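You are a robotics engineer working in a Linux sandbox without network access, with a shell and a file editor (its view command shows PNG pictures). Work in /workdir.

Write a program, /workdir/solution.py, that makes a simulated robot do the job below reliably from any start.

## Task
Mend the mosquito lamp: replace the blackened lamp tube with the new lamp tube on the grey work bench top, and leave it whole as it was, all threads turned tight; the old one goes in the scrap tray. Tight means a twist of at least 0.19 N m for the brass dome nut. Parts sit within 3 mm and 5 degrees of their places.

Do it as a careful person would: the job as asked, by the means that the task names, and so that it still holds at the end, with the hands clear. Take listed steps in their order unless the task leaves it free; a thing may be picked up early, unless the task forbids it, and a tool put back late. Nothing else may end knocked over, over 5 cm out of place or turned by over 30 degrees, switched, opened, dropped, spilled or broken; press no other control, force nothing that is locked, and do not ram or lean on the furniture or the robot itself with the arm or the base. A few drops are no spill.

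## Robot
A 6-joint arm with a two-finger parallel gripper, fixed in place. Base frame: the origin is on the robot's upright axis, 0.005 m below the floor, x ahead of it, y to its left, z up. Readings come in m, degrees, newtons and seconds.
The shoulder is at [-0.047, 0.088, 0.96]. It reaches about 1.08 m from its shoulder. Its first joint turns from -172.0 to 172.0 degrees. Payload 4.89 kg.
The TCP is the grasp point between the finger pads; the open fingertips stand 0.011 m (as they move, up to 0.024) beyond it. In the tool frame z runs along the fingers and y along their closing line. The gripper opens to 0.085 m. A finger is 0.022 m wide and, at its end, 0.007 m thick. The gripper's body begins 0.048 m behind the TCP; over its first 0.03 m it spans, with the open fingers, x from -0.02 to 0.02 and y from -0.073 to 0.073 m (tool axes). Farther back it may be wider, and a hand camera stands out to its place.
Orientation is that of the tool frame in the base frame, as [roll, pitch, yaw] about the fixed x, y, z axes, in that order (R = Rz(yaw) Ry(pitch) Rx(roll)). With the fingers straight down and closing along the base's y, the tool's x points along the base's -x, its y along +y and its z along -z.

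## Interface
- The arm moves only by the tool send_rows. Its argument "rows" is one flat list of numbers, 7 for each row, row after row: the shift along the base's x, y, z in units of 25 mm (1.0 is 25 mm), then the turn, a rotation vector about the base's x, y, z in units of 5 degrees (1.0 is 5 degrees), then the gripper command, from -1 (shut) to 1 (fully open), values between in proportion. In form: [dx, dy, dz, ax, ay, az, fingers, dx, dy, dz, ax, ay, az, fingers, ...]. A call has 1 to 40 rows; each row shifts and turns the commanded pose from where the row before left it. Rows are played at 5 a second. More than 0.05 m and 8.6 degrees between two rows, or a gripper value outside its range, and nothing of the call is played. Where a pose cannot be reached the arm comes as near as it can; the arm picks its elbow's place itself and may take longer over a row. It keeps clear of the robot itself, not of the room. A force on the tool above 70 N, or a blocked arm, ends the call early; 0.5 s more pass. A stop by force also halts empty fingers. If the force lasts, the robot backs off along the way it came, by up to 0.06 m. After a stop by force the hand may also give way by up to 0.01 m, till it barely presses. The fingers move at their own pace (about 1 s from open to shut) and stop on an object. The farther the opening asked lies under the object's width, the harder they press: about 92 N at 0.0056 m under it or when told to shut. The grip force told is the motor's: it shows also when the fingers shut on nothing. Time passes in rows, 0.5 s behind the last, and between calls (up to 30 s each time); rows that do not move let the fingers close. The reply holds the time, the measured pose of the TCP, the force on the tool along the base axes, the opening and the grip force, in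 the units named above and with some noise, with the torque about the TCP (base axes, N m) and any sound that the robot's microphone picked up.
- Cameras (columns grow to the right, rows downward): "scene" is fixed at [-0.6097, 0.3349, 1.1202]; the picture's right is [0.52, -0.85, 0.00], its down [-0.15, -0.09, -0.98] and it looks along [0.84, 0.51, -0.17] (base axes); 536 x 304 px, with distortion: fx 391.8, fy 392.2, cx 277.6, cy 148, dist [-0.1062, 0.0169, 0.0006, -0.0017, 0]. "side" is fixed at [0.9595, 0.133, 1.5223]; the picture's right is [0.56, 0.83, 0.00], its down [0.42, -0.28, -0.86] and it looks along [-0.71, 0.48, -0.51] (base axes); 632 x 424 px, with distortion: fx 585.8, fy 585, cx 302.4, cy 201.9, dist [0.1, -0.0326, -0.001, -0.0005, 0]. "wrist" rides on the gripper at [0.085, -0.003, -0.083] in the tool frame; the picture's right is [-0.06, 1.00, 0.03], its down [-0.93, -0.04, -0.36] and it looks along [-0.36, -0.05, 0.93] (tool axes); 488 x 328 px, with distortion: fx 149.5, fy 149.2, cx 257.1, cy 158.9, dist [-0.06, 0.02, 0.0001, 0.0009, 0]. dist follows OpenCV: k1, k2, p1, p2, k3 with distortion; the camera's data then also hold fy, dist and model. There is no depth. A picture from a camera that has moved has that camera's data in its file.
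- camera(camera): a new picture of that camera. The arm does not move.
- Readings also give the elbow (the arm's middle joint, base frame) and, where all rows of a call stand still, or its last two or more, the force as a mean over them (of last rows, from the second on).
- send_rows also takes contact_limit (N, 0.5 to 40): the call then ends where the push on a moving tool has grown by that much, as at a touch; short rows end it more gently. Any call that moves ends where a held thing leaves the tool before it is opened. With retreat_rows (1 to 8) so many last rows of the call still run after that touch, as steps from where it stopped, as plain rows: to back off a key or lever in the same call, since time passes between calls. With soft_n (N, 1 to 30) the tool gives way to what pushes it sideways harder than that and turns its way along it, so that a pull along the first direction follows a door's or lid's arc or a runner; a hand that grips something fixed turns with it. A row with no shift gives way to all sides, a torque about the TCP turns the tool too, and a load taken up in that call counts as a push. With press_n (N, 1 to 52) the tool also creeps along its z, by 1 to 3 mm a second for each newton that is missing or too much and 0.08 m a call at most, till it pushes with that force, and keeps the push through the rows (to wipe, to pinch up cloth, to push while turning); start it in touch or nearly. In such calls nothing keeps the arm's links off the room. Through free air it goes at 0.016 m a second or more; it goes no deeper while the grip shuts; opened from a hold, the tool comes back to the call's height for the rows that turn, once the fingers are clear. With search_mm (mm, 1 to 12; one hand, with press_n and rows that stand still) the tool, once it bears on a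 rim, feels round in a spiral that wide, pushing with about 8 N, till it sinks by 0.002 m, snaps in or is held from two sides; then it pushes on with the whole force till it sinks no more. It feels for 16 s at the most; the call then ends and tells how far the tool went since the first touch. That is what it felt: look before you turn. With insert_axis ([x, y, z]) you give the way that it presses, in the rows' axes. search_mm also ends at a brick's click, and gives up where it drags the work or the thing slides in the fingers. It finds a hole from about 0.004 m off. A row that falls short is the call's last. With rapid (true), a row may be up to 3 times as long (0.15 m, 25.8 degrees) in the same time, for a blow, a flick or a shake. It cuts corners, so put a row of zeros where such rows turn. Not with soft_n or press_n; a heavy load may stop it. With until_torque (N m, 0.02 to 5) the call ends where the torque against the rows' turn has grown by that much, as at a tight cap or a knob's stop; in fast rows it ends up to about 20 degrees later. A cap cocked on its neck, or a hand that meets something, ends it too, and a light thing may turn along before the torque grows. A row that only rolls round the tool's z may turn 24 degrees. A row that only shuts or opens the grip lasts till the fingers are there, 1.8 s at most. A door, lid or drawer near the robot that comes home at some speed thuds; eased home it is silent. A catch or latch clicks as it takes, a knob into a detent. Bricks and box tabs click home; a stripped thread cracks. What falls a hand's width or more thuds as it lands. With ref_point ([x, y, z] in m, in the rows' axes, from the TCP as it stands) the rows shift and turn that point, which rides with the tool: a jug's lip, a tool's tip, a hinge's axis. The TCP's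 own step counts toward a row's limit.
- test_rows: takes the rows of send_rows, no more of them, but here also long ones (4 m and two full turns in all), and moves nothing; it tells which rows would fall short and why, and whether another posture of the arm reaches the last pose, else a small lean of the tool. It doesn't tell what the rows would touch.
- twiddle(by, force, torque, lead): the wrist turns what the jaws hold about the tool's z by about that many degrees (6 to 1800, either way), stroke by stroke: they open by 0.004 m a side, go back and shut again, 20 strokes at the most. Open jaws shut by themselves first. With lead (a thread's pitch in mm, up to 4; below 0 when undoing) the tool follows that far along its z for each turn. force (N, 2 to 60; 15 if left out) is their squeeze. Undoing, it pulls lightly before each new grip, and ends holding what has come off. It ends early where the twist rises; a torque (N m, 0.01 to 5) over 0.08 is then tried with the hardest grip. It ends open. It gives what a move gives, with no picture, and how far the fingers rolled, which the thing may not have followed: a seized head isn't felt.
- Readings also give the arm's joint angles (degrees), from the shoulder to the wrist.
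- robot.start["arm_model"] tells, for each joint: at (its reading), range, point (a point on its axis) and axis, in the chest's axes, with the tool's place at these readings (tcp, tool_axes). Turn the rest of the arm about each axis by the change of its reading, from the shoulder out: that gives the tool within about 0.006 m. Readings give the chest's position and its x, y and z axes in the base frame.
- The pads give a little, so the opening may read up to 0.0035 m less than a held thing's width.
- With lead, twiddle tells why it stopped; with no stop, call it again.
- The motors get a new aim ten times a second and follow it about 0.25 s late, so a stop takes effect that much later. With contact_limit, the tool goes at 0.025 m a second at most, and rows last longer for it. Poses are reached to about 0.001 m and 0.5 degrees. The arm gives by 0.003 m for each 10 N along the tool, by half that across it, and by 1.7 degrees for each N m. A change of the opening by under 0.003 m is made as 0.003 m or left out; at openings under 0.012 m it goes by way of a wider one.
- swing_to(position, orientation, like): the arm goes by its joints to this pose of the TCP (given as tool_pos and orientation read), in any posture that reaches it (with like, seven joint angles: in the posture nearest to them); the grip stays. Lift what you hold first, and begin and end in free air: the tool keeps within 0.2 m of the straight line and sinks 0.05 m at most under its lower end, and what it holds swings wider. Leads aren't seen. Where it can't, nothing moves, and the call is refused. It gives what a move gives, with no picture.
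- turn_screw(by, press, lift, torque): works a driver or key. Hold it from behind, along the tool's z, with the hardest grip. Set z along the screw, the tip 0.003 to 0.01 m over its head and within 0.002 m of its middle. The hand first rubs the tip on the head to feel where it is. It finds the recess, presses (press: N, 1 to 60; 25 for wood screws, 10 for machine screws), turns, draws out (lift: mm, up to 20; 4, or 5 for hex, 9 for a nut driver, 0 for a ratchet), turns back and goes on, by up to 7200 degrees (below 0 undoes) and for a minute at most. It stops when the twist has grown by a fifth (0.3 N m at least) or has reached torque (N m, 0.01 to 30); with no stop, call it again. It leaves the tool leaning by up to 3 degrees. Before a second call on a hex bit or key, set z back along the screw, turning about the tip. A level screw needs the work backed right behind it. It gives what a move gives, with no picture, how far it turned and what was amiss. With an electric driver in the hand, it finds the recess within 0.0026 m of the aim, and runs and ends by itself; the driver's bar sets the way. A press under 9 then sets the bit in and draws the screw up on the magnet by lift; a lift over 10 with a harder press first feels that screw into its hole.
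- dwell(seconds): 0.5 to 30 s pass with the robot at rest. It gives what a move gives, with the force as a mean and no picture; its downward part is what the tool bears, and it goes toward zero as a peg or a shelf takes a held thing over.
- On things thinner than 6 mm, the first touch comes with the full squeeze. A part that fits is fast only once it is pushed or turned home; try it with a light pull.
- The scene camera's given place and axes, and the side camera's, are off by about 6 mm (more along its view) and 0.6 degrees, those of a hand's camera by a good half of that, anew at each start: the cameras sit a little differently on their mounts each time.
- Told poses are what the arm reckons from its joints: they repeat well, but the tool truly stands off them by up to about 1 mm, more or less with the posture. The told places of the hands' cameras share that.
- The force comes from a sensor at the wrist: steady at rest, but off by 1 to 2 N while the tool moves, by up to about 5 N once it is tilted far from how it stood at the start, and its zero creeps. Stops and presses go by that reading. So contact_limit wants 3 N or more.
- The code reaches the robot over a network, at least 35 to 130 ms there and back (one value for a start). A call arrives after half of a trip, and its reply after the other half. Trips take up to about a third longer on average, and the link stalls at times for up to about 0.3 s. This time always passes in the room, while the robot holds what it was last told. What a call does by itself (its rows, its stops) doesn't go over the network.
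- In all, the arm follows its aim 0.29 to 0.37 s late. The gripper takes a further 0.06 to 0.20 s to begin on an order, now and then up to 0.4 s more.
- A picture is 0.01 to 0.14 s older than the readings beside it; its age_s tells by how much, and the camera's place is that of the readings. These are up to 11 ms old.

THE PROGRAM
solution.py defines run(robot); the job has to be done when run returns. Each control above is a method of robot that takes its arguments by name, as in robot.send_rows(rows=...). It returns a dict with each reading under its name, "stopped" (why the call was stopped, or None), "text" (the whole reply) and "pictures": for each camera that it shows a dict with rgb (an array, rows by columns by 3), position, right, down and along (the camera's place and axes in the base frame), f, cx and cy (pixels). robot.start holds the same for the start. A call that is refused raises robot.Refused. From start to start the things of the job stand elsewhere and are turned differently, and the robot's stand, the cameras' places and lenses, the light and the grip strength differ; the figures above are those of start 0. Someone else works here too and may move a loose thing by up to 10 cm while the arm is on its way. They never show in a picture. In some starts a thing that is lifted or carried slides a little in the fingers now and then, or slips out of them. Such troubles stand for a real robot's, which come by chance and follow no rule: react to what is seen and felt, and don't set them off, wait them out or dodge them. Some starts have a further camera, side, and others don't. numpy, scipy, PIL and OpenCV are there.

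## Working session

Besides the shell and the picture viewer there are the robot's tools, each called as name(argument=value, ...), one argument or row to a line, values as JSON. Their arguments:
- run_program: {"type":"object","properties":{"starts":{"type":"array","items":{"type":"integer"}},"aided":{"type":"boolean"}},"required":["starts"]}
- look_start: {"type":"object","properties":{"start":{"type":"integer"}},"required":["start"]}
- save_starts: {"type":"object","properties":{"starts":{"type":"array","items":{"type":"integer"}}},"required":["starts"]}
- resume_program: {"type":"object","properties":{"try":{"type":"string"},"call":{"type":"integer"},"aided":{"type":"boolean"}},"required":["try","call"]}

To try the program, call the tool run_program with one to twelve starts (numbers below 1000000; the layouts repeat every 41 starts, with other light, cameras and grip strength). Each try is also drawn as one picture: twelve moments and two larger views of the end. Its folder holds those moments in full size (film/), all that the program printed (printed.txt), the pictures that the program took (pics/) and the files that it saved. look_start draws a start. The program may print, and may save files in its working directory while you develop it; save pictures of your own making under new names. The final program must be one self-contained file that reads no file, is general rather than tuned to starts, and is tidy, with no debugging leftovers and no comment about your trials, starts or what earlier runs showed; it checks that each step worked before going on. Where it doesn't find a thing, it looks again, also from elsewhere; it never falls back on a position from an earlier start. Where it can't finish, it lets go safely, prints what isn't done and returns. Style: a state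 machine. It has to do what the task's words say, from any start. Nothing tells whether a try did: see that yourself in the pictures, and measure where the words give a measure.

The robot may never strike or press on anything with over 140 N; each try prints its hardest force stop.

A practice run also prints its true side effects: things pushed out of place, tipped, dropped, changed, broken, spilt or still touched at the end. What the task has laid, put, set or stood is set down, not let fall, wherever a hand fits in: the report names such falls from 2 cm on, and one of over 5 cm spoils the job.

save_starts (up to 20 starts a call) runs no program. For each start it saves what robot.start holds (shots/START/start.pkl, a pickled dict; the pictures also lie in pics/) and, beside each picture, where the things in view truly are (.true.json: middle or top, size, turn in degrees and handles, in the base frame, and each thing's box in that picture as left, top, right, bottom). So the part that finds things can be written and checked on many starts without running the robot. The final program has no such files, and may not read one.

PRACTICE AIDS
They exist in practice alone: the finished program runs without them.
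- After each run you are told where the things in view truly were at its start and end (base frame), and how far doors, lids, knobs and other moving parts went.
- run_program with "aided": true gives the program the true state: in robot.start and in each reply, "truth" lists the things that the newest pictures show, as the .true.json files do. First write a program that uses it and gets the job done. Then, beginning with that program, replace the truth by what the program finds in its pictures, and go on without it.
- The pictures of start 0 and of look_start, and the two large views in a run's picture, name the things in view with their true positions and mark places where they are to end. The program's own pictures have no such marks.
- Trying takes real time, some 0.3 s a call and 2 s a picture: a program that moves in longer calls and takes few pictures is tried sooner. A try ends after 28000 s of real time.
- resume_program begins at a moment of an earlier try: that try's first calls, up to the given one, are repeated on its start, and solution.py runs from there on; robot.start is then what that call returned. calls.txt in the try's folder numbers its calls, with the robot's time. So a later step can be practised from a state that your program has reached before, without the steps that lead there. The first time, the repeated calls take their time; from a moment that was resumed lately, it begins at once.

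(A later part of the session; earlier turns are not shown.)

```bash
cd /workdir && ls && wc -l src/*.py && cat mk.sh && cat src/a_head.py src/b_arm.py
```

```text
c1.pkl
c2.pkl
cal.pkl
d.sh
dev.py
dev2.py
dev3.py
dev4.py
dev5.py
dev6.py
e1.py
e10.py
e11.py
e12.py
e13.py
e14.py
e2.py
e3.py
e30.py
e31.py
e32.py
e4.py
e5.py
e6.py
e7.py
e8.py
e9.py
ed.py
lib0.py
mk.sh
mont.py
o1.txt
o2.txt
ov.py
pics
r.sh
runs
s2.py
shots
show.py
solution.py
src
src_bak_024
src_bak_032
src_bak_039
src_bak_043
src_bak_045
src_bak_048
st.py
start0
summ.py
t1.py
t10.py
t11.py
t12.py
t13.py
t14.py
t14b.py
t15.py
t16.py
t17.py
t18.py
t2.py
t20.py
t21.py
t22.py
t23.py
t24.py
t3.py
t30.py
t31.py
t32.py
t33.py
t34.py
t35.py
t36.py
t4.py
t40.py
t40s.py
t41.py
t42.py
t43.py
t44.py
t45.py
t46.py
t47.py
t48.py
t5.py
t50.py
t51.py
t52.py
t53.py
t54.py
t6.py
t60.py
t61.py
t62.py
t63.py
t64.py
t7.py
t8.py
t9.py
tl.py
v
x.sh
xhead.py
   92 src/a_head.py
  179 src/b_arm.py
  100 src/c_shapes.py
  114 src/d_things.py
  126 src/e_view.py
  144 src/f_fit.py
  160 src/g_search.py
  241 src/h_scene.py
  297 src/i_hand.py
  399 src/j_job.py
 1852 total
#!/bin/sh
cd /workdir; if [ "$1" = final ]; then cat src/*.py > solution.py; else cat src/*.py dev2.py > solution.py; fi; python -c "import solution" && wc -l solution.py
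"""Mend the mosquito lamp: take off nut, roof and cage, swap the blackened tube, build it up again."""
from collections import Counter
from dataclasses import dataclass, field, replace
from functools import lru_cache

import cv2
import numpy as np
from scipy import ndimage
from scipy.spatial import ConvexHull
from scipy.spatial.transform import Rotation

UP = np.array([0.0, 0.0, 1.0])


class Trouble(Exception):
    """A step did not work."""


def heading(degrees):
    return np.array([np.cos(np.radians(degrees)), np.sin(np.radians(degrees)), 0.0])


def bearing(vector):
    return float(np.degrees(np.arctan2(vector[1], vector[0])))


def wrap(degrees, period=360.0):
    return (degrees + period / 2) % period - period / 2


def turn(vector):
    """Rotation matrix of a rotation vector in degrees."""
    return cv2.Rodrigues(np.radians(np.asarray(vector, float)))[0]


def turn_vector(matrix):
    return Rotation.from_matrix(matrix).as_rotvec(degrees=True)


def unit(vector):
    return vector / np.maximum(np.linalg.norm(vector, axis=-1, keepdims=True), 1e-12)


def flat(vector):
    return np.array([vector[0], vector[1], 0.0])


def span(vector):
    """Length of a vector's level part."""
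    return float(np.hypot(vector[0], vector[1]))


@dataclass
class Pose:
    p: np.ndarray
    R: np.ndarray

    def __matmul__(self, other):
        return Pose(self.p + self.R @ other.p, self.R @ other.R)

    def inverse(self):
        return Pose(-self.R.T @ self.p, self.R.T)

    def apply(self, points):
        return np.asarray(points, float) @ self.R.T + self.p

    def shifted(self, by):
        return Pose(self.p + by, self.R)

    def turned(self, vector, about):
        rotation = turn(vector)
        return Pose(about + rotation @ (self.p - about), rotation @ self.R)

    def at_height(self, z):
        return Pose(flat(self.p) + z * UP, self.R)

    @property
    def yaw(self):
        return bearing(self.R[:, 0])

    @property
    def tilt(self):
        return float(np.degrees(np.arccos(np.clip(self.R[2, 2], -1, 1))))


def upright(position, yaw):
    return Pose(np.array(position, float), turn(yaw * UP))


def downward(position, yaw, pitch=0.0):
    """Tool pose with the fingers down and the camera toward yaw; pitch above 0 raises the camera."""
    return Pose(np.array(position, float), turn(yaw * UP) @ turn([180, 0, 0]) @ turn([0, pitch, 0]))


# ---------------------------------------------------------------- the arm

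class Reach:
    """Closed-form reach of the arm, from the joint model given at the start."""

    SPARE = 0.01

    def __init__(self, start):
        model = start["arm_model"]
        point = np.array(model["point"]) + np.array(start["chest position"])
        axis = np.array(model["axis"])
        tcp = np.array(model["tcp"]) + np.array(start["chest position"])
        self.shoulder = point[0]
        self.hand = float((tcp - point[5]) @ axis[6])
        wrist = tcp - self.hand * axis[6]
        self.aside = float((wrist - point[0]) @ axis[1])
        self.ahead = abs(float((wrist - point[4]) @ axis[5]))
        links = np.diff(point[[1, 3, 4]], axis=0)
        self.length = float(np.linalg.norm(np.cross(links, axis[1]), axis=1).sum())
        self.roll_limit = min(abs(limit) for limit in model["range"][6])

    def outward(self, position):
        """Bearing of the arm's plane when the wrist is at this position."""
        offset = position - self.shoulder
        return bearing(offset) - np.degrees(np.arcsin(min(1.0, self.aside / max(span(offset), 1e-6))))

    def forearm_end(self, pose):
        """Where the forearm ends at a tool pose, the way on to the wrist, and the normal of the arm's plane."""
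        wrist = pose.p - self.hand * pose.R[:, 2]
        across = heading(self.outward(wrist) + 90)
        out = unit(np.cross(pose.R[:, 2], across))
        return wrist - self.ahead * out, out, across

    def posture(self, pose):
        """The reach to spare (m) and the last joint's angle (degrees) at a tool pose."""
        end, out, across = self.forearm_end(pose)
        stretch = np.linalg.norm(np.cross(end - self.shoulder, across))
        roll = np.degrees(np.arctan2(np.cross(-out, pose.R[:, 0]) @ pose.R[:, 2], -out @ pose.R[:, 0]))
        return min(self.length - stretch, stretch - 0.28), float(roll)

    def allows(self, pose):
        slack, roll = self.posture(pose)
        return slack >= self.SPARE + 0.002 and abs(roll) <= self.roll_limit - 12

    def radius(self, z):
        """How far from the shoulder the tool reaches with ease at a height, its fingers down."""
        level = np.sqrt((self.length - 2 * self.SPARE) ** 2 - (z + self.hand - self.shoulder[2]) ** 2)
        return float(np.hypot(level + self.ahead, self.aside))

    def pulled_in(self, pose):
        """The nearest pose toward the robot that is within reach."""
        offset = flat(pose.p - self.shoulder)
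        return pose.shifted(min(0.0, self.radius(pose.p[2]) - span(offset)) * unit(offset))

    def leaned(self, pose, pivot):
        """The pose, leaned toward the robot about a point of the tool as far as the reach needs it."""
        point = pose.apply(pivot)
        axis = np.cross(UP, unit(flat(self.shoulder - point)))
        leaning = (pose.turned(angle * axis, point) for angle in np.arange(0, 40, 0.5))
        return next((choice for choice in leaning if self.posture(choice)[0] >= self.SPARE), pose)


class Arm:
    """Moves the tool to poses and keeps track of the commanded one."""

    FULL_GAP = 0.085
    GIVE = np.array([0.00015, 0.00015, 0.0003])

    def __init__(self, robot):
        self.robot = robot
        self.reading = robot.start
        self.reach = Reach(robot.start)
        self.aim = self.pose
        self.opening = self.gap
        self.pivot = np.zeros(3)

    @property
    def pose(self):
        angles = Rotation.from_euler("xyz", self.reading["orientation"], degrees=True)
        return Pose(np.array(self.reading["tool_pos"]), angles.as_matrix())

    @property
    def gap(self):
        return self.reading["finger_gap"]

    @property
    def squeeze(self):
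        return self.reading["grasp_force"]

    @property
    def force(self):
        return np.array(self.reading.get("mean force", self.reading["contact_force"]))

    @property
    def twist(self):
        return self.reading["torque"][2]

    def facing_out(self, position):
        """The tool yaw that has the camera on the robot's side and the last joint in mid range."""
        return self.reach.outward(position) + 180

    def _split(self, pose):
        """A tool orientation as a lean and a yaw that is unwrapped to suit the last joint."""
        axis = np.cross(-UP, pose.R[:, 2])
        lean = unit(axis) * np.degrees(np.arctan2(np.linalg.norm(axis), -pose.R[2, 2]))
        middle = self.facing_out(pose.p - self.reach.hand * pose.R[:, 2]) - self.reach.posture(pose)[1]
        return lean, middle + wrap(bearing((turn(-lean) @ pose.R)[:, 0]) - middle)

    def _between(self, first, last, step, swing):
        (lean0, yaw0), (lean1, yaw1) = self._split(first), self._split(last)
        angle = np.linalg.norm(lean1 - lean0) + abs(yaw1 - yaw0)
        count = int(np.ceil(max(1, np.linalg.norm(last.p - first.p) / step, angle / swing) - 1e-6))
        return [Pose(first.p + k * (last.p - first.p),
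                     turn(lean0 + k * (lean1 - lean0)) @ downward(UP, yaw0 + k * (yaw1 - yaw0)).R)
                for k in np.arange(1, count + 1) / count]

    def _play(self, poses, **options):
        """Sends a row for each pose. Returns why the arm stopped, or None."""
        fingers = float(np.clip(2 * self.opening / self.FULL_GAP - 1, -1, 1))
        for begin in range(0, len(poses), 40):
            rows, last = [], self.aim
            for pose in poses[begin:begin + 40]:
                rows += [*((pose.p - last.p) / 0.025), *(turn_vector(pose.R @ last.R.T) / 5), fingers]
                last = pose
            self.reading = self.robot.send_rows(rows=[float(value) for value in rows], **options)
            self.aim = last
            if self.reading["stopped"]:
                break
        self._track()
        return self.reading["stopped"]

    def _track(self):
        """Corrects the idea of the commanded pose where the robot has changed it by itself."""
        pose = self.pose
        if self.reading["stopped"]:
            self.aim = pose.shifted(-self.GIVE * self.force)
        elif np.linalg.norm(self.force) < 1.5 + 5 * span(pose.R[:, 2]):
            miss, twist = pose.p - self.aim.p, turn_vector(pose.R @ self.aim.R.T)
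            self.aim = Pose(self.aim.p + miss - 0.9 * np.clip(miss, -0.001, 0.001),
                            turn(twist - 0.9 * np.clip(twist, -0.5, 0.5)) @ self.aim.R)

    def move(self, *goals, step=0.03, swing=8.0, rest=0, **options):
        """Goes through the goals in straight lines. Returns why the arm stopped, or None."""
        poses = [self.aim]
        for first, last in zip((self.aim,) + goals, goals):
            for pose in self._between(first, last, step, swing):
                poses += self._between(poses[-1], self.reach.leaned(pose, self.pivot), 1.5 * step, 8.2)
        return self._play(poses[1:] + poses[-1:] * rest, **options)

    def nudge(self, by, **options):
        return self.move(self.aim.shifted(by), **options)

    def settle(self, goal):
        """Goes to a nearby pose and trims away what the pivot misses it by."""
        self.move(goal, step=0.005, rest=1)
        for _ in range(3):
            miss = flat(goal.apply(self.pivot) - self.pose.apply(self.pivot))
            if span(miss) > 0.0004:
                self.nudge(0.8 * miss, rest=1)

    def roll(self, degrees, swing, **options):
        """Turns the tool about its own axis, anticlockwise as seen from above."""
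        count = int(np.ceil(abs(degrees) / swing))
        return self._play([Pose(self.aim.p, self.aim.R @ turn(-degrees * (k + 1) / count * UP))
                           for k in range(count)], **options)

    def press(self, **options):
        """Presses lightly downward, and goes on as far as that takes the tool."""
        self._play([self.aim] * 8, press_n=4, insert_axis=[0.0, 0.0, -1.0], **options)
        self.aim = self.pose.shifted(-self.GIVE * self.force)

    def fingers(self, opening):
        self.opening = float(np.clip(opening, 0.0, self.FULL_GAP))
        self.wait()

    def wait(self):
        self._play([self.aim] * 2)
```

```bash
cd /workdir && cat src/c_shapes.py src/d_things.py
```

```text
# ---------------------------------------------------------------- shapes

class Solid:
    """A convex piece of a thing, with points strewn along its edges."""

    def __init__(self, corners, spacing=0.003):
        self.corners = np.array(corners, float)
        hull = ConvexHull(self.corners)
        self.planes = np.unique(hull.equations.round(7), axis=0)
        self.middle = self.corners.mean(axis=0)
        self.radius = np.linalg.norm(self.corners - self.middle, axis=1).max()
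        rows = []
        for face, neighbours in enumerate(hull.neighbors):
            for corner, other in enumerate(neighbours):
                normals = hull.equations[[face, other], :3]
                if other > face and normals[0] @ normals[1] < 0.9999:
                    first, last = self.corners[np.delete(hull.simplices[face], corner)]
                    length = np.linalg.norm(last - first)
                    count = max(1, round(length / spacing))
                    rows += [[*(first + (k + 0.5) / count * (last - first)), *((last - first) / count),
                              *normals.ravel()] for k in range(count)]
        self.points, self.steps, self.left, self.right = np.hsplit(np.array(rows), 4)
        self.sharp = np.sum(self.left * self.right, axis=1) < 0.4

    def edges(self, eye):
        """Points, directions and weights of the outline and the creases that face an eye."""
        sight = eye - self.points
        left, right = np.sum(sight * self.left, axis=1) > 0, np.sum(sight * self.right, axis=1) > 0
        weight = (left != right) + 0.4 * (left & right & self.sharp)
        return self.points[weight > 0], self.steps[weight > 0], weight[weight > 0]

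    def distance(self, points):
        return (points @ self.planes[:, :3].T + self.planes[:, 3]).max(axis=1)

    def hides(self, eye, points, margin):
        """Which of the points lie behind this solid when it is grown by a margin."""
        sight = points - eye
        near = np.linalg.norm(np.cross(unit(sight), self.middle - eye), axis=1) < self.radius + 2 * abs(margin)
        height = self.planes[:, :3] @ eye + self.planes[:, 3] - margin
        slope = sight[near] @ self.planes[:, :3].T + 1e-12
        crossing = -height / slope
        enter = np.where(slope < 0, crossing, 0).max(axis=1, initial=0)
        near[near] = enter < np.where(slope > 0, crossing, 1).min(axis=1, initial=1)
        return near


def block(x, y, z):
    return Solid([(a, b, c) for a in x for b in y for c in z])


def either(half):
    return -half, half


def lathe(profile, x=0.0, y=0.0, sides=20):
    """A round solid from its (radius, height) pairs."""
    return Solid([radius * heading(angle) + (x, y, z) for radius, z in profile
                  for angle in np.linspace(0, 360, sides, endpoint=False)])


def slab(half_x, half_y, rounding, profile):
    """A solid with rounded corners from its (inset, height) pairs."""
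    return Solid([((rounding - inset) * heading(angle) + (half_x - rounding, half_y - rounding, z)) * (a, b, 1)
                  for inset, z in profile for a in (-1, 1) for b in (-1, 1) for angle in (0, 30, 60, 90)])


def walls(half_x, half_y, thickness, heights):
    signs = [(1, 1), (-1, 1), (-1, -1), (1, -1), (1, 1)]
    return [Solid([(a * (half_x - inset), b * (half_y - inset), z)
                   for a, b in signs[k:k + 2] for inset in (0, thickness) for z in heights]) for k in range(4)]


def fingertip(gap):
    """How far the fingertips stand beyond the TCP at an opening."""
    return float(np.interp(gap, [0.0, 0.027, 0.045, 0.055, 0.07, 0.085], [0.024, 0.0236, 0.0217, 0.02, 0.0163, 0.011]))


@lru_cache
def gripper(gap):
    """The gripper's convex pieces in the tool frame."""
    tip, pad = fingertip(gap), gap / 2
    knuckle = tip - 0.038
    finger = [(0.011, pad, tip), (0.011, pad + 0.007, tip), (0.011, pad, knuckle), (0.011, pad + 0.016, knuckle)]
    links = [(0.014, pad, knuckle), (0.014, pad + 0.016, knuckle), (0.02, pad, tip - 0.05),
             (0.014, pad + 0.032, tip - 0.055), (0.02, 0.006, -0.085), (0.014, 0.05 + pad / 3, -0.085)]
    palm = [(0.02, 0.03, -0.048), (0.036, 0.04, -0.078), (0.036, 0.04, -0.15)]
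    return ([Solid([(a * x, side * y, z) for x, y, z in piece for a in (-1, 1)], spacing=1.0)
             for piece in (finger, links) for side in (-1, 1)]
            + [Solid([(a * x, b * y, z) for x, y, z in palm for a in (-1, 1) for b in (-1, 1)], spacing=1.0)])


@lru_cache
def swept_hand(gap, up):
    """The room that gripper, wrist and camera take as they come straight down; up is in the tool frame."""
    wrist = lathe([(0.059, -0.078), (0.059, -0.3)], sides=12)
    camera = block((0.03, 0.115), either(0.03), (-0.135, -0.07))
    return [Solid(np.vstack([solid.corners, solid.corners + 0.3 * np.array(up)]), spacing=1.0)
            for solid in gripper(gap) + [wrist, camera]]


# The lamp's proportions (m); the size of the one at hand is found from the pictures.
BASE_TOP, SOCKET_TOP, SOCKET_X, ROD_TOP = 0.0195, 0.033, 0.0223, 0.1593
CAGE_HEIGHT, CAGE_HALF, CAGE_WALL = 0.1093, (0.043, 0.0264), 0.0026
ROOF_SEAT, ROOF_HALF, PLATE, BOSS_TOP, BOSS_WIDTH = 0.1235, (0.0565, 0.028), (0.008, 0.0095), 0.0235, 0.0312
NUT_SEAT, NUT_HEIGHT, NUT_WIDTH, THREAD, LEAD = 0.147, 0.0202, 0.0267, 0.006, 0.001
TUBE_LENGTH, TUBE_WIDTH, TUBE_THICKNESS, FOOT_HALF, FOOT_TOP = 0.0965, 0.025, 0.0117, (0.0078, 0.0157), 0.0245
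TRAY_HALF, TRAY_RIM, TRAY_FLOOR = (0.065, 0.0445), 0.0285, 0.004

BASE = [slab(0.0701, 0.0488, 0.005, [(0.002, 0.0), (0.0, 0.003), (0.0, BASE_TOP - 0.003), (0.002, BASE_TOP)]),
        block(either(0.0386), either(0.0228), (BASE_TOP, SOCKET_TOP)),
        lathe([(0.0025, SOCKET_TOP), (0.0025, ROD_TOP)], sides=10)]
CAGE = walls(*CAGE_HALF, CAGE_WALL, (0.0, CAGE_HEIGHT))
ROOF = [block(either(ROOF_HALF[0]), either(ROOF_HALF[1]), PLATE),
        lathe([(BOSS_WIDTH / 2, PLATE[1]), (BOSS_WIDTH / 2, BOSS_TOP)]),
        *(block((side * 0.0445, side * ROOF_HALF[0]), either(ROOF_HALF[1]), (0.0, PLATE[0])) for side in (-1, 1))]
NUT = [lathe([(0.0138, 0.0), (0.0138, 0.017), (0.0097, 0.0188), (0.004, NUT_HEIGHT)])]
GLASS = [(TUBE_THICKNESS / 2, FOOT_TOP), (TUBE_THICKNESS / 2, TUBE_LENGTH - 0.0052),
         (0.005, TUBE_LENGTH - 0.0025), (0.002, TUBE_LENGTH)]
TUBE = [block(either(FOOT_HALF[0]), either(FOOT_HALF[1]), (0.0, FOOT_TOP)),
        *(lathe(GLASS, y=side * (TUBE_WIDTH - TUBE_THICKNESS) / 2, sides=14) for side in (-1, 1))]
TRAY = [slab(*TRAY_HALF, 0.01, [(0.002, 0.0), (0.0, TRAY_RIM)])]

# The turns that take an upright part onto each of the sides that it can lie on.
STANDING = (0, 0, 0)
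CAGE_SIDES, NUT_SIDES, TUBE_SIDES = ((0, 90, 0), (90, 0, 0)), ((0, 87, 0),), ((0, 92, 0), (93, 0, 0))


@dataclass
class Grip:
    """A way to take a thing by its top."""
    width: float            # between the pads
    tips: float             # the fingertips' height over the thing's foot
    yaws: tuple             # of the tool against the thing
    aside: float = 0.0      # from the thing's axis along the closing line


NUT_GRIP = Grip(NUT_WIDTH, 0.003, tuple(range(0, 360, 15)))
ROOF_GRIP = Grip(BOSS_WIDTH, PLATE[1] + 0.002, (90, 270))
ROOF_ANY_WAY = replace(ROOF_GRIP, yaws=NUT_GRIP.yaws)
CAGE_GRIP = Grip(2 * CAGE_HALF[1], CAGE_HEIGHT - 0.034, (0, 180))
CAGE_BY_END = replace(CAGE_GRIP, tips=CAGE_HEIGHT - 0.024)
CAGE_BY_WALL = Grip(CAGE_WALL, CAGE_HEIGHT - 0.017, (90, 270), CAGE_HALF[0] - CAGE_WALL / 2)
TUBE_GRIP = Grip(TUBE_WIDTH, TUBE_LENGTH - 0.024, (0, 180))
TUBE_PINCH = Grip(TUBE_THICKNESS, TUBE_LENGTH - 0.024, (90, 270))


@dataclass
class Seating:
    """How a part goes into its seat: from how high, from what height on it is home, and where it is tried (mm)."""
    depth: float
    home: float
    tries: tuple = ((0, 0),)


CAGE_SEATING = Seating(SOCKET_TOP - BASE_TOP, 0.005)
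TUBE_SEATING = replace(CAGE_SEATING, tries=((0, 0), (1, 0), (-1, 0), (0, 0.8), (0, -0.8), (2, 0), (-2, 0), (0, 0)))
ROOF_SEATING = Seating(ROD_TOP - BASE_TOP - CAGE_HEIGHT, 0.0025)
NUT_SEATING = Seating(ROD_TOP - NUT_SEAT - THREAD, 0.0025)


@dataclass(eq=False)
class Thing:
    name: str
    solids: list
    colour: str = None
    pose: Pose = None
    size: np.ndarray = field(default_factory=lambda: np.ones(3))
    sides: tuple = ()

    def to_world(self, points):
        return self.pose.apply(np.asarray(points) * self.size)

    def to_own(self, points):
        return self.pose.inverse().apply(points) / self.size

    def distance(self, points):
        own = self.to_own(points)
        return np.min([solid.distance(own) for solid in self.solids], axis=0)

    def hides(self, eye, points, margin):
        eye, points = self.to_own(eye), self.to_own(points)
        return np.any([solid.hides(eye, points, margin) for solid in self.solids], axis=0)

    def at(self, pose):
        return replace(self, pose=pose)

    def resting(self, side):
        """The thing's pose over the origin when it is tipped over by a turn onto a level top."""
        tipped = self.at(Pose(0 * UP, turn(side)))
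        return tipped.pose.shifted(-flat(tipped.middle) - tipped.corners[:, 2].min() * UP)

    @property
    def lies(self):
        return self.pose.tilt > 45

    @property
    def side(self):
        """The turn that tips the upright thing onto the side that is down now."""
        return turn_vector(turn(-bearing(self.pose.R[:, 2]) * UP) @ self.pose.R)

    @property
    def corners(self):
        return self.to_world(np.vstack([solid.corners for solid in self.solids]))

    @property
    def outline(self):
        return self.to_world(np.vstack([solid.points for solid in self.solids]))

    @property
    def middle(self):
        corners = np.vstack([solid.corners for solid in self.solids])
        return self.to_world((corners.min(axis=0) + corners.max(axis=0)) / 2)
```

```bash
cd /workdir && cat src/i_hand.py
```

```text
# ---------------------------------------------------------------- handling

SQUEEZE = 0.004         # how far the opening is set under a held thing's width
LEEWAY = 0.016          # how far the opening is set over the width of a thing to be taken
PAD_MIDDLE = 0.009      # from the fingertips to the middle of the grip
FEELING = {"step": 0.001, "contact_limit": 3}
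WARY = {"step": 0.005, "contact_limit": 6}


def best(options, complaint):
    """The choice with the highest mark among (mark, choice) pairs."""
    if not options:
        raise Trouble(complaint)
    return max(options, key=lambda option: option[0])[1]


def top_mark(options):
    return max((mark for mark, _ in options), default=-np.inf)


def grip_pose(thing, grip, yaw, pitch=0.0):
    """The tool pose that has the fingertips' corner at the grip's height on a thing, yet clear of what bears it."""
    corner, own = (0.011, 0, PAD_MIDDLE), downward(0 * UP, yaw, pitch).R
    pads = thing.pose @ Pose(thing.size * (grip.tips * UP + grip.aside * own[:, 1]) + abs(own[2]) @ corner * UP, own)
    pads = pads.at_height(max(pads.p[2], thing.corners[:, 2].min() + 0.001 + abs(pads.R[2]) @ corner))
    return pads.shifted((PAD_MIDDLE - fingertip(grip.width)) * pads.R[:, 2])


class Hand:
    """Takes things, carries them and puts them down."""

    def __init__(self, arm, scene):
        self.arm, self.scene = arm, scene
        self.held = None
        self.hold = None

    def tool_for(self, pose):
        """The tool pose that puts the held thing at a pose."""
        return pose @ self.hold.inverse()

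    def _holding(self, thing, pose):
        self.held, self.hold = thing, self.arm.pose.inverse() @ pose
        self.arm.pivot = self.hold.p
        thing.pose = pose

    def check_grip(self):
        if self.held:
            self.held.pose = self.arm.pose @ self.hold
            if self.arm.squeeze < 3:
                raise Trouble(f"the {self.held.name} slipped out")

    def move(self, *goals, **options):
        """A move that is to meet nothing."""
        stopped = self.arm.move(*goals, **options)
        self.check_grip()
        if stopped:
            self.scene.bumps.append(self.arm.pose)
            raise Trouble("the hand met something on its way")

    def touch(self, depth):
        """Feels downward. Returns whether something was met."""
        stopped = self.arm.nudge(-depth * UP, **FEELING)
        self.check_grip()
        return bool(stopped)

    def raised(self, pose, height=HEADROOM):
        """The pose, raised till the fingers and what they hold are at least so high over the bench."""
        low = pose.apply(fingertip(self.arm.opening) * UP)[2]
        if self.held:
            low = min(low, self.held.at(pose @ self.hold).corners[:, 2].min())
        return pose.shifted(max(0.0, self.scene.level + height - low) * UP)

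    def go_over(self, pose):
        self.move(self.raised(self.arm.aim), self.raised(pose), step=0.02 if self.held else 0.03, rest=2)

    def grips(self, thing, grip, pitches=(0,), goals=()):
        """Marked tool poses for taking a thing such that, if goals are given, it can be put at one of them.

        A pitch counts against a pose, the more so if it keeps the camera from seeing the thing's side."""
        allows, options = self.arm.reach.allows, []
        for pose in (grip_pose(thing, grip, yaw, pitch) for yaw in grip.yaws for pitch in pitches):
            ends = [goal @ thing.pose.inverse() @ pose for goal in goals] or [pose]
            if pose.tilt > 120 and abs(pose.R[2, 1]) < 0.1 and allows(pose) and any(map(allows, ends)):
                lean = max(-pose.R[2, 0], 3 * pose.R[2, 0])
                options.append((self.scene.comfort(pose, grip.width + LEEWAY, thing) - 0.018 * lean, (grip, pose)))
        return options

    def close_on(self, thing, width):
        self.arm.fingers(width - SQUEEZE)
        if self.arm.squeeze < 6 or abs(self.arm.gap - width) > 0.003:
            raise Trouble(f"the fingers did not find the {thing.name}")

    def take(self, thing, grips):
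        arm, scene = self.arm, self.scene
        grip, pose = best(grips, f"the {thing.name} is out of reach")
        width = grip.width * scene.scale
        arm.opening = width + LEEWAY
        self.go_over(pose)
        self.move(self.raised(pose, thing.corners[:, 2].max() - scene.level + 0.02), rest=1, **WARY)
        view, believed = scene.look(), thing.pose
        if thing in scene.mounted:
            scene.track_lamp(view)
        else:
            seen = scene.confirm(thing, view, within=0.007)
            thing.pose = seen.turned(np.clip(turn_vector(believed.R @ seen.R.T) / 2, -1, 1), thing.middle)
        pose = thing.pose @ believed.inverse() @ pose
        behind = pose.shifted(-0.025 * pose.R[:, 2])
        self.move(behind.at_height(arm.aim.p[2]))
        self.move(behind, pose, step=0.002, contact_limit=4)
        arm.settle(pose)
        self.close_on(thing, width)
        across = unit(flat(pose.R[:, 1]))
        centred = thing.pose.shifted(across * (across @ (arm.pose.p - pose.p)))
        if thing.solids is not TUBE:
            arm.fingers(width - 2 * SQUEEZE)
        if not self.lift(thing, centred, pull=8):
            raise Trouble(f"the {thing.name} does not come free")

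    def lift(self, thing, pose, pull):
        """Lifts the gripped thing unless that takes more than a given pull. Returns whether it came free."""
        arm, start = self.arm, self.arm.aim
        hold = arm.pose.inverse() @ pose
        stopped = (arm.nudge(0.008 * UP, step=0.001, contact_limit=pull) or arm.force[2] < -pull
                   or arm.nudge(0.027 * UP, step=0.003, contact_limit=pull))
        if stopped and arm.squeeze > 3:
            arm.move(start, step=0.002)
            return False
        self.scene.mounted.discard(thing)
        self.scene.fallen.discard(thing)
        self._holding(thing, arm.pose @ hold)
        self.check_grip()
        return True

    def study(self):
        """Looks at the held thing, and takes it into account if it has slid in the fingers."""
        view, thing = self.scene.look(), self.held
        others = self.scene.others(thing)
        pads = self.arm.pose @ upright((fingertip(self.arm.gap) - PAD_MIDDLE) * UP, 0)
        spin = 25.0 * (thing.solids in (TUBE, ROOF))
        steady = fit(thing, [view], np.array([0.001, 0, 0.001, 0, 0.2, spin, 0, 0, 0]), others, (3, 2, 2, 2), pads)
        doubt = np.array([0.0015, 0.0003, 0.006, 0.5, 8.0, spin, 0, 0, 0])
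        fits = [fit(thing.at(thing.pose.shifted(-sag * UP)), [view], doubt, others, (8, 6, 4, 3, 2, 2), pads)
                for sag in np.arange(0, 0.04, 0.006)]
        found = max([steady] + fits, key=lambda fitted: agreement(fitted, [view], others) + 0.1 * (fitted is steady)
                    - 3 * np.linalg.norm(fitted.pose.p - thing.pose.p))
        spun = thing.at(thing.pose @ upright(0 * UP, (thing.pose.inverse() @ found.pose).yaw))
        slide = max(np.linalg.norm(found.corners - spun.corners, axis=1).mean(), span(found.pose.p - spun.pose.p))
        self._holding(thing, found.pose if slide > 0.0025 else spun.pose)
        return view

    def let_go(self):
        """Opens the fingers and draws the hand up."""
        arm = self.arm
        self.held, arm.pivot = None, np.zeros(3)
        if arm.force[2] > 2:
            arm.nudge(arm.GIVE[2] * (arm.force[2] - 1) * UP)
        arm.fingers(arm.gap + LEEWAY)
        back = arm.aim.shifted(-0.035 * arm.aim.R[:, 2])
        arm.move(back, self.raised(back), step=0.015, rest=2)

    def put_down_anyhow(self):
        """Lowers what is held till something bears it, and lets go."""
        if self.held and self.arm.squeeze > 3:
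            self.arm.nudge(-(self.arm.pose.p[2] - self.scene.level) * UP, step=0.002, contact_limit=3)
        self.let_go()

    def parking_place(self, side, outlook):
        arm, scene, thing = self.arm, self.scene, self.held
        options, rest = [], thing.resting(side)
        for mark, place in scene.free_places(thing, scene.others(thing), side):
            mark += scene.prospects(thing.at(place @ rest), thing)
            for goal in (place @ rest, place @ upright(0 * UP, 180) @ rest):
                if arm.reach.allows(self.tool_for(goal)):
                    room = scene.comfort(self.tool_for(goal), arm.gap + LEEWAY, thing)
                    options.append((mark + room + outlook(thing.at(goal)), goal))
        return best(options, f"there is no room for the {thing.name}")

    def set_down(self, side=STANDING, outlook=lambda placed: 0.0):
        """Puts the held thing on a free place of the bench; outlook marks a place for what is to follow there."""
        scene, thing, goal = self.scene, self.held, self.parking_place(side, outlook)
        self.go_over(self.tool_for(goal))
        if scene.bench.looks_taken(thing.at(goal), self.study(), scene.others()):
            scene.bench.rule_out(thing.at(goal))
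            raise Trouble(f"something stands where the {thing.name} was to go")
        self.move(self.tool_for(goal).shifted(0.02 * UP), **WARY)
        met = self.touch(0.07)
        if thing.pose.p[2] > goal.p[2] + 0.004:
            self.study()
        if not met or thing.pose.p[2] > goal.p[2] + 0.007:
            scene.bench.rule_out(thing)
            raise Trouble(f"the {thing.name} did not come to rest on the bench")
        thing.pose = Pose(thing.pose.p, turn(turn_vector(thing.pose.R @ goal.R.T) * UP) @ goal.R).at_height(goal.p[2])
        self.let_go()
        thing.pose = scene.confirm(thing, scene.look(), within=0.007)

    def lower_into(self, goal, seating):
        """Lowers the held part, a little aside each time that it meets the rim. Returns whether something bears it."""
        arm, over = self.arm, self.tool_for(goal).shifted((seating.depth + 0.003) * UP)
        for aside in np.array(seating.tries) / 1000:
            arm.move(arm.aim.at_height(over.p[2]), step=0.005)
            arm.settle(over.shifted(over.R[:, :2] @ aside))
            if not self.touch(seating.depth + 0.011):
                return False
            if arm.pose.p[2] < over.p[2] - 0.009:
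                break
        return True

    def work_in(self, home, search):
        """Presses the held part down, feeling round wherever it catches. Returns whether it came below a height."""
        arm, part = self.arm, self.held
        for _ in range(5):
            arm.press()
            self.check_grip()
            caught = part.pose.p[2]
            if caught < home:
                self.study()
                return part.pose.p[2] < home
            arm.press(search_mm=search)
            self.check_grip()
            if part.pose.p[2] > caught - 0.003:
                break
        return False

    def mount(self, yaws, seating):
        """Lowers the held part into its seat, at the yaw that has the camera outward and the wrist in mid range."""
        arm, scene, part = self.arm, self.scene, self.held
        outward = unit(flat(scene.seat(part).p - scene.base.pose.p))
        tools = {yaw: self.tool_for(scene.seat(part, yaw)) for yaw in yaws}
        yaw = best([(200 * outward @ tool.R[:, 0] - abs(arm.reach.posture(tool)[1]), yaw)
                    for yaw, tool in tools.items() if arm.reach.allows(tool)],
                   f"the seat of the {part.name} is out of reach")
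        for twist, search in ((0, 3), (0, 5), (2, 4), (-2, 4)):
            self.go_over(tools[yaw])
            scene.track_lamp(self.study())
            goal = scene.seat(part, yaw + twist)
            self.move(self.tool_for(goal).at_height(arm.aim.p[2]))
            self.move(self.tool_for(goal).shifted((seating.depth + 0.015) * UP), rest=1, **WARY)
            self.study()
            if self.lower_into(goal, seating) and self.work_in(goal.p[2] + seating.home, search):
                break
            self.lift(part, part.pose, pull=8)
        else:
            raise Trouble(f"the {part.name} did not go into its seat")
        if part is scene.roof:
            arm.roll(wrap(scene.seat(part, yaw).yaw - part.pose.yaw), 1)
        scene.mounted.add(part)
        self.let_go()
        view = scene.look()
        scene.track_lamp(view)
        scene.confirm(part, view)

    def laying_path(self, along, side):
        """Tool poses that tip the held tube over its foot into the tray while it swivels between the pads."""
        tray, scale = self.scene.tray, self.scene.scale
        floor = tray.pose.p + TRAY_FLOOR * UP
        pads = (fingertip(self.arm.gap) - PAD_MIDDLE) * UP
        lever, half = self.hold.inverse().apply(pads)[2], TUBE_LENGTH * scale / 2
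        path = []
        for tilt in np.arange(25.0, 91.0, 2.5):
            edge = floor + np.interp(tilt, (25, 50, 72), (0.005 - half, 0.008 - half, -half)) * along
            axis = np.sin(np.radians(tilt)) * along + np.cos(np.radians(tilt)) * UP
            spot = edge + lever * axis + FOOT_HALF[0] * np.cross(axis, np.cross(UP, along))
            pose = downward(spot, bearing(side * along), -side * np.interp(tilt, (25, 70), (25, 0)))
            if spot[2] > floor[2] + PAD_MIDDLE + 0.003:
                path.append(pose.shifted(-pose.R @ pads))
        return path

    def lay_in_tray(self):
        arm, scene, tube = self.arm, self.scene, self.held
        pads = (fingertip(arm.gap) - PAD_MIDDLE) * UP
        options = []
        for along in (scene.tray.pose.R[:, 0], -scene.tray.pose.R[:, 0]):
            for side in (1, -1):
                path = self.laying_path(along, side)
                slack, roll = np.transpose([arm.reach.posture(pose) for pose in path])
                if abs(roll).max() < arm.reach.roll_limit - 20:
                    room = min(scene.comfort(pose, arm.gap, tube, scene.tray) for pose in path[::4] + path[-1:])
                    options.append((room + min(slack.min() - 0.02, 0), (along, side)))
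        along, side = best(options, "the scrap tray is out of reach")
        across = scene.tray.pose.R[:, 1]
        beside = 0.08 * across * np.sign(across @ (arm.reach.shoulder - scene.tray.pose.p))
        self.go_over(self.laying_path(along, side)[0].shifted(beside))
        scene.tray.pose = scene.confirm(scene.tray, self.study(), within=0.015)
        path = self.laying_path(along, side)
        inside = path[0].shifted(0.015 * along + 0.012 * UP)
        self.go_over(inside)
        self.move(inside.shifted(0.04 * UP), inside, path[0].shifted(0.012 * UP), **WARY)
        if not self.touch(0.03) or arm.pose.p[2] > path[0].p[2] + 0.012:
            raise Trouble("the blackened tube did not reach the floor of the tray")
        self.hold = self.hold.shifted((arm.pose.p[2] - path[0].p[2]) / -path[0].R[2, 2] * UP)
        arm.pivot = pads
        arm.move(*self.laying_path(along, side), contact_limit=20)
        foot = scene.tray.to_world((TRAY_FLOOR + FOOT_HALF[0]) * UP) - TUBE_LENGTH / 2 * along
        tube.pose = upright(foot, bearing(along)).turned(90 * np.cross(UP, along), foot)
        self.let_go()
```

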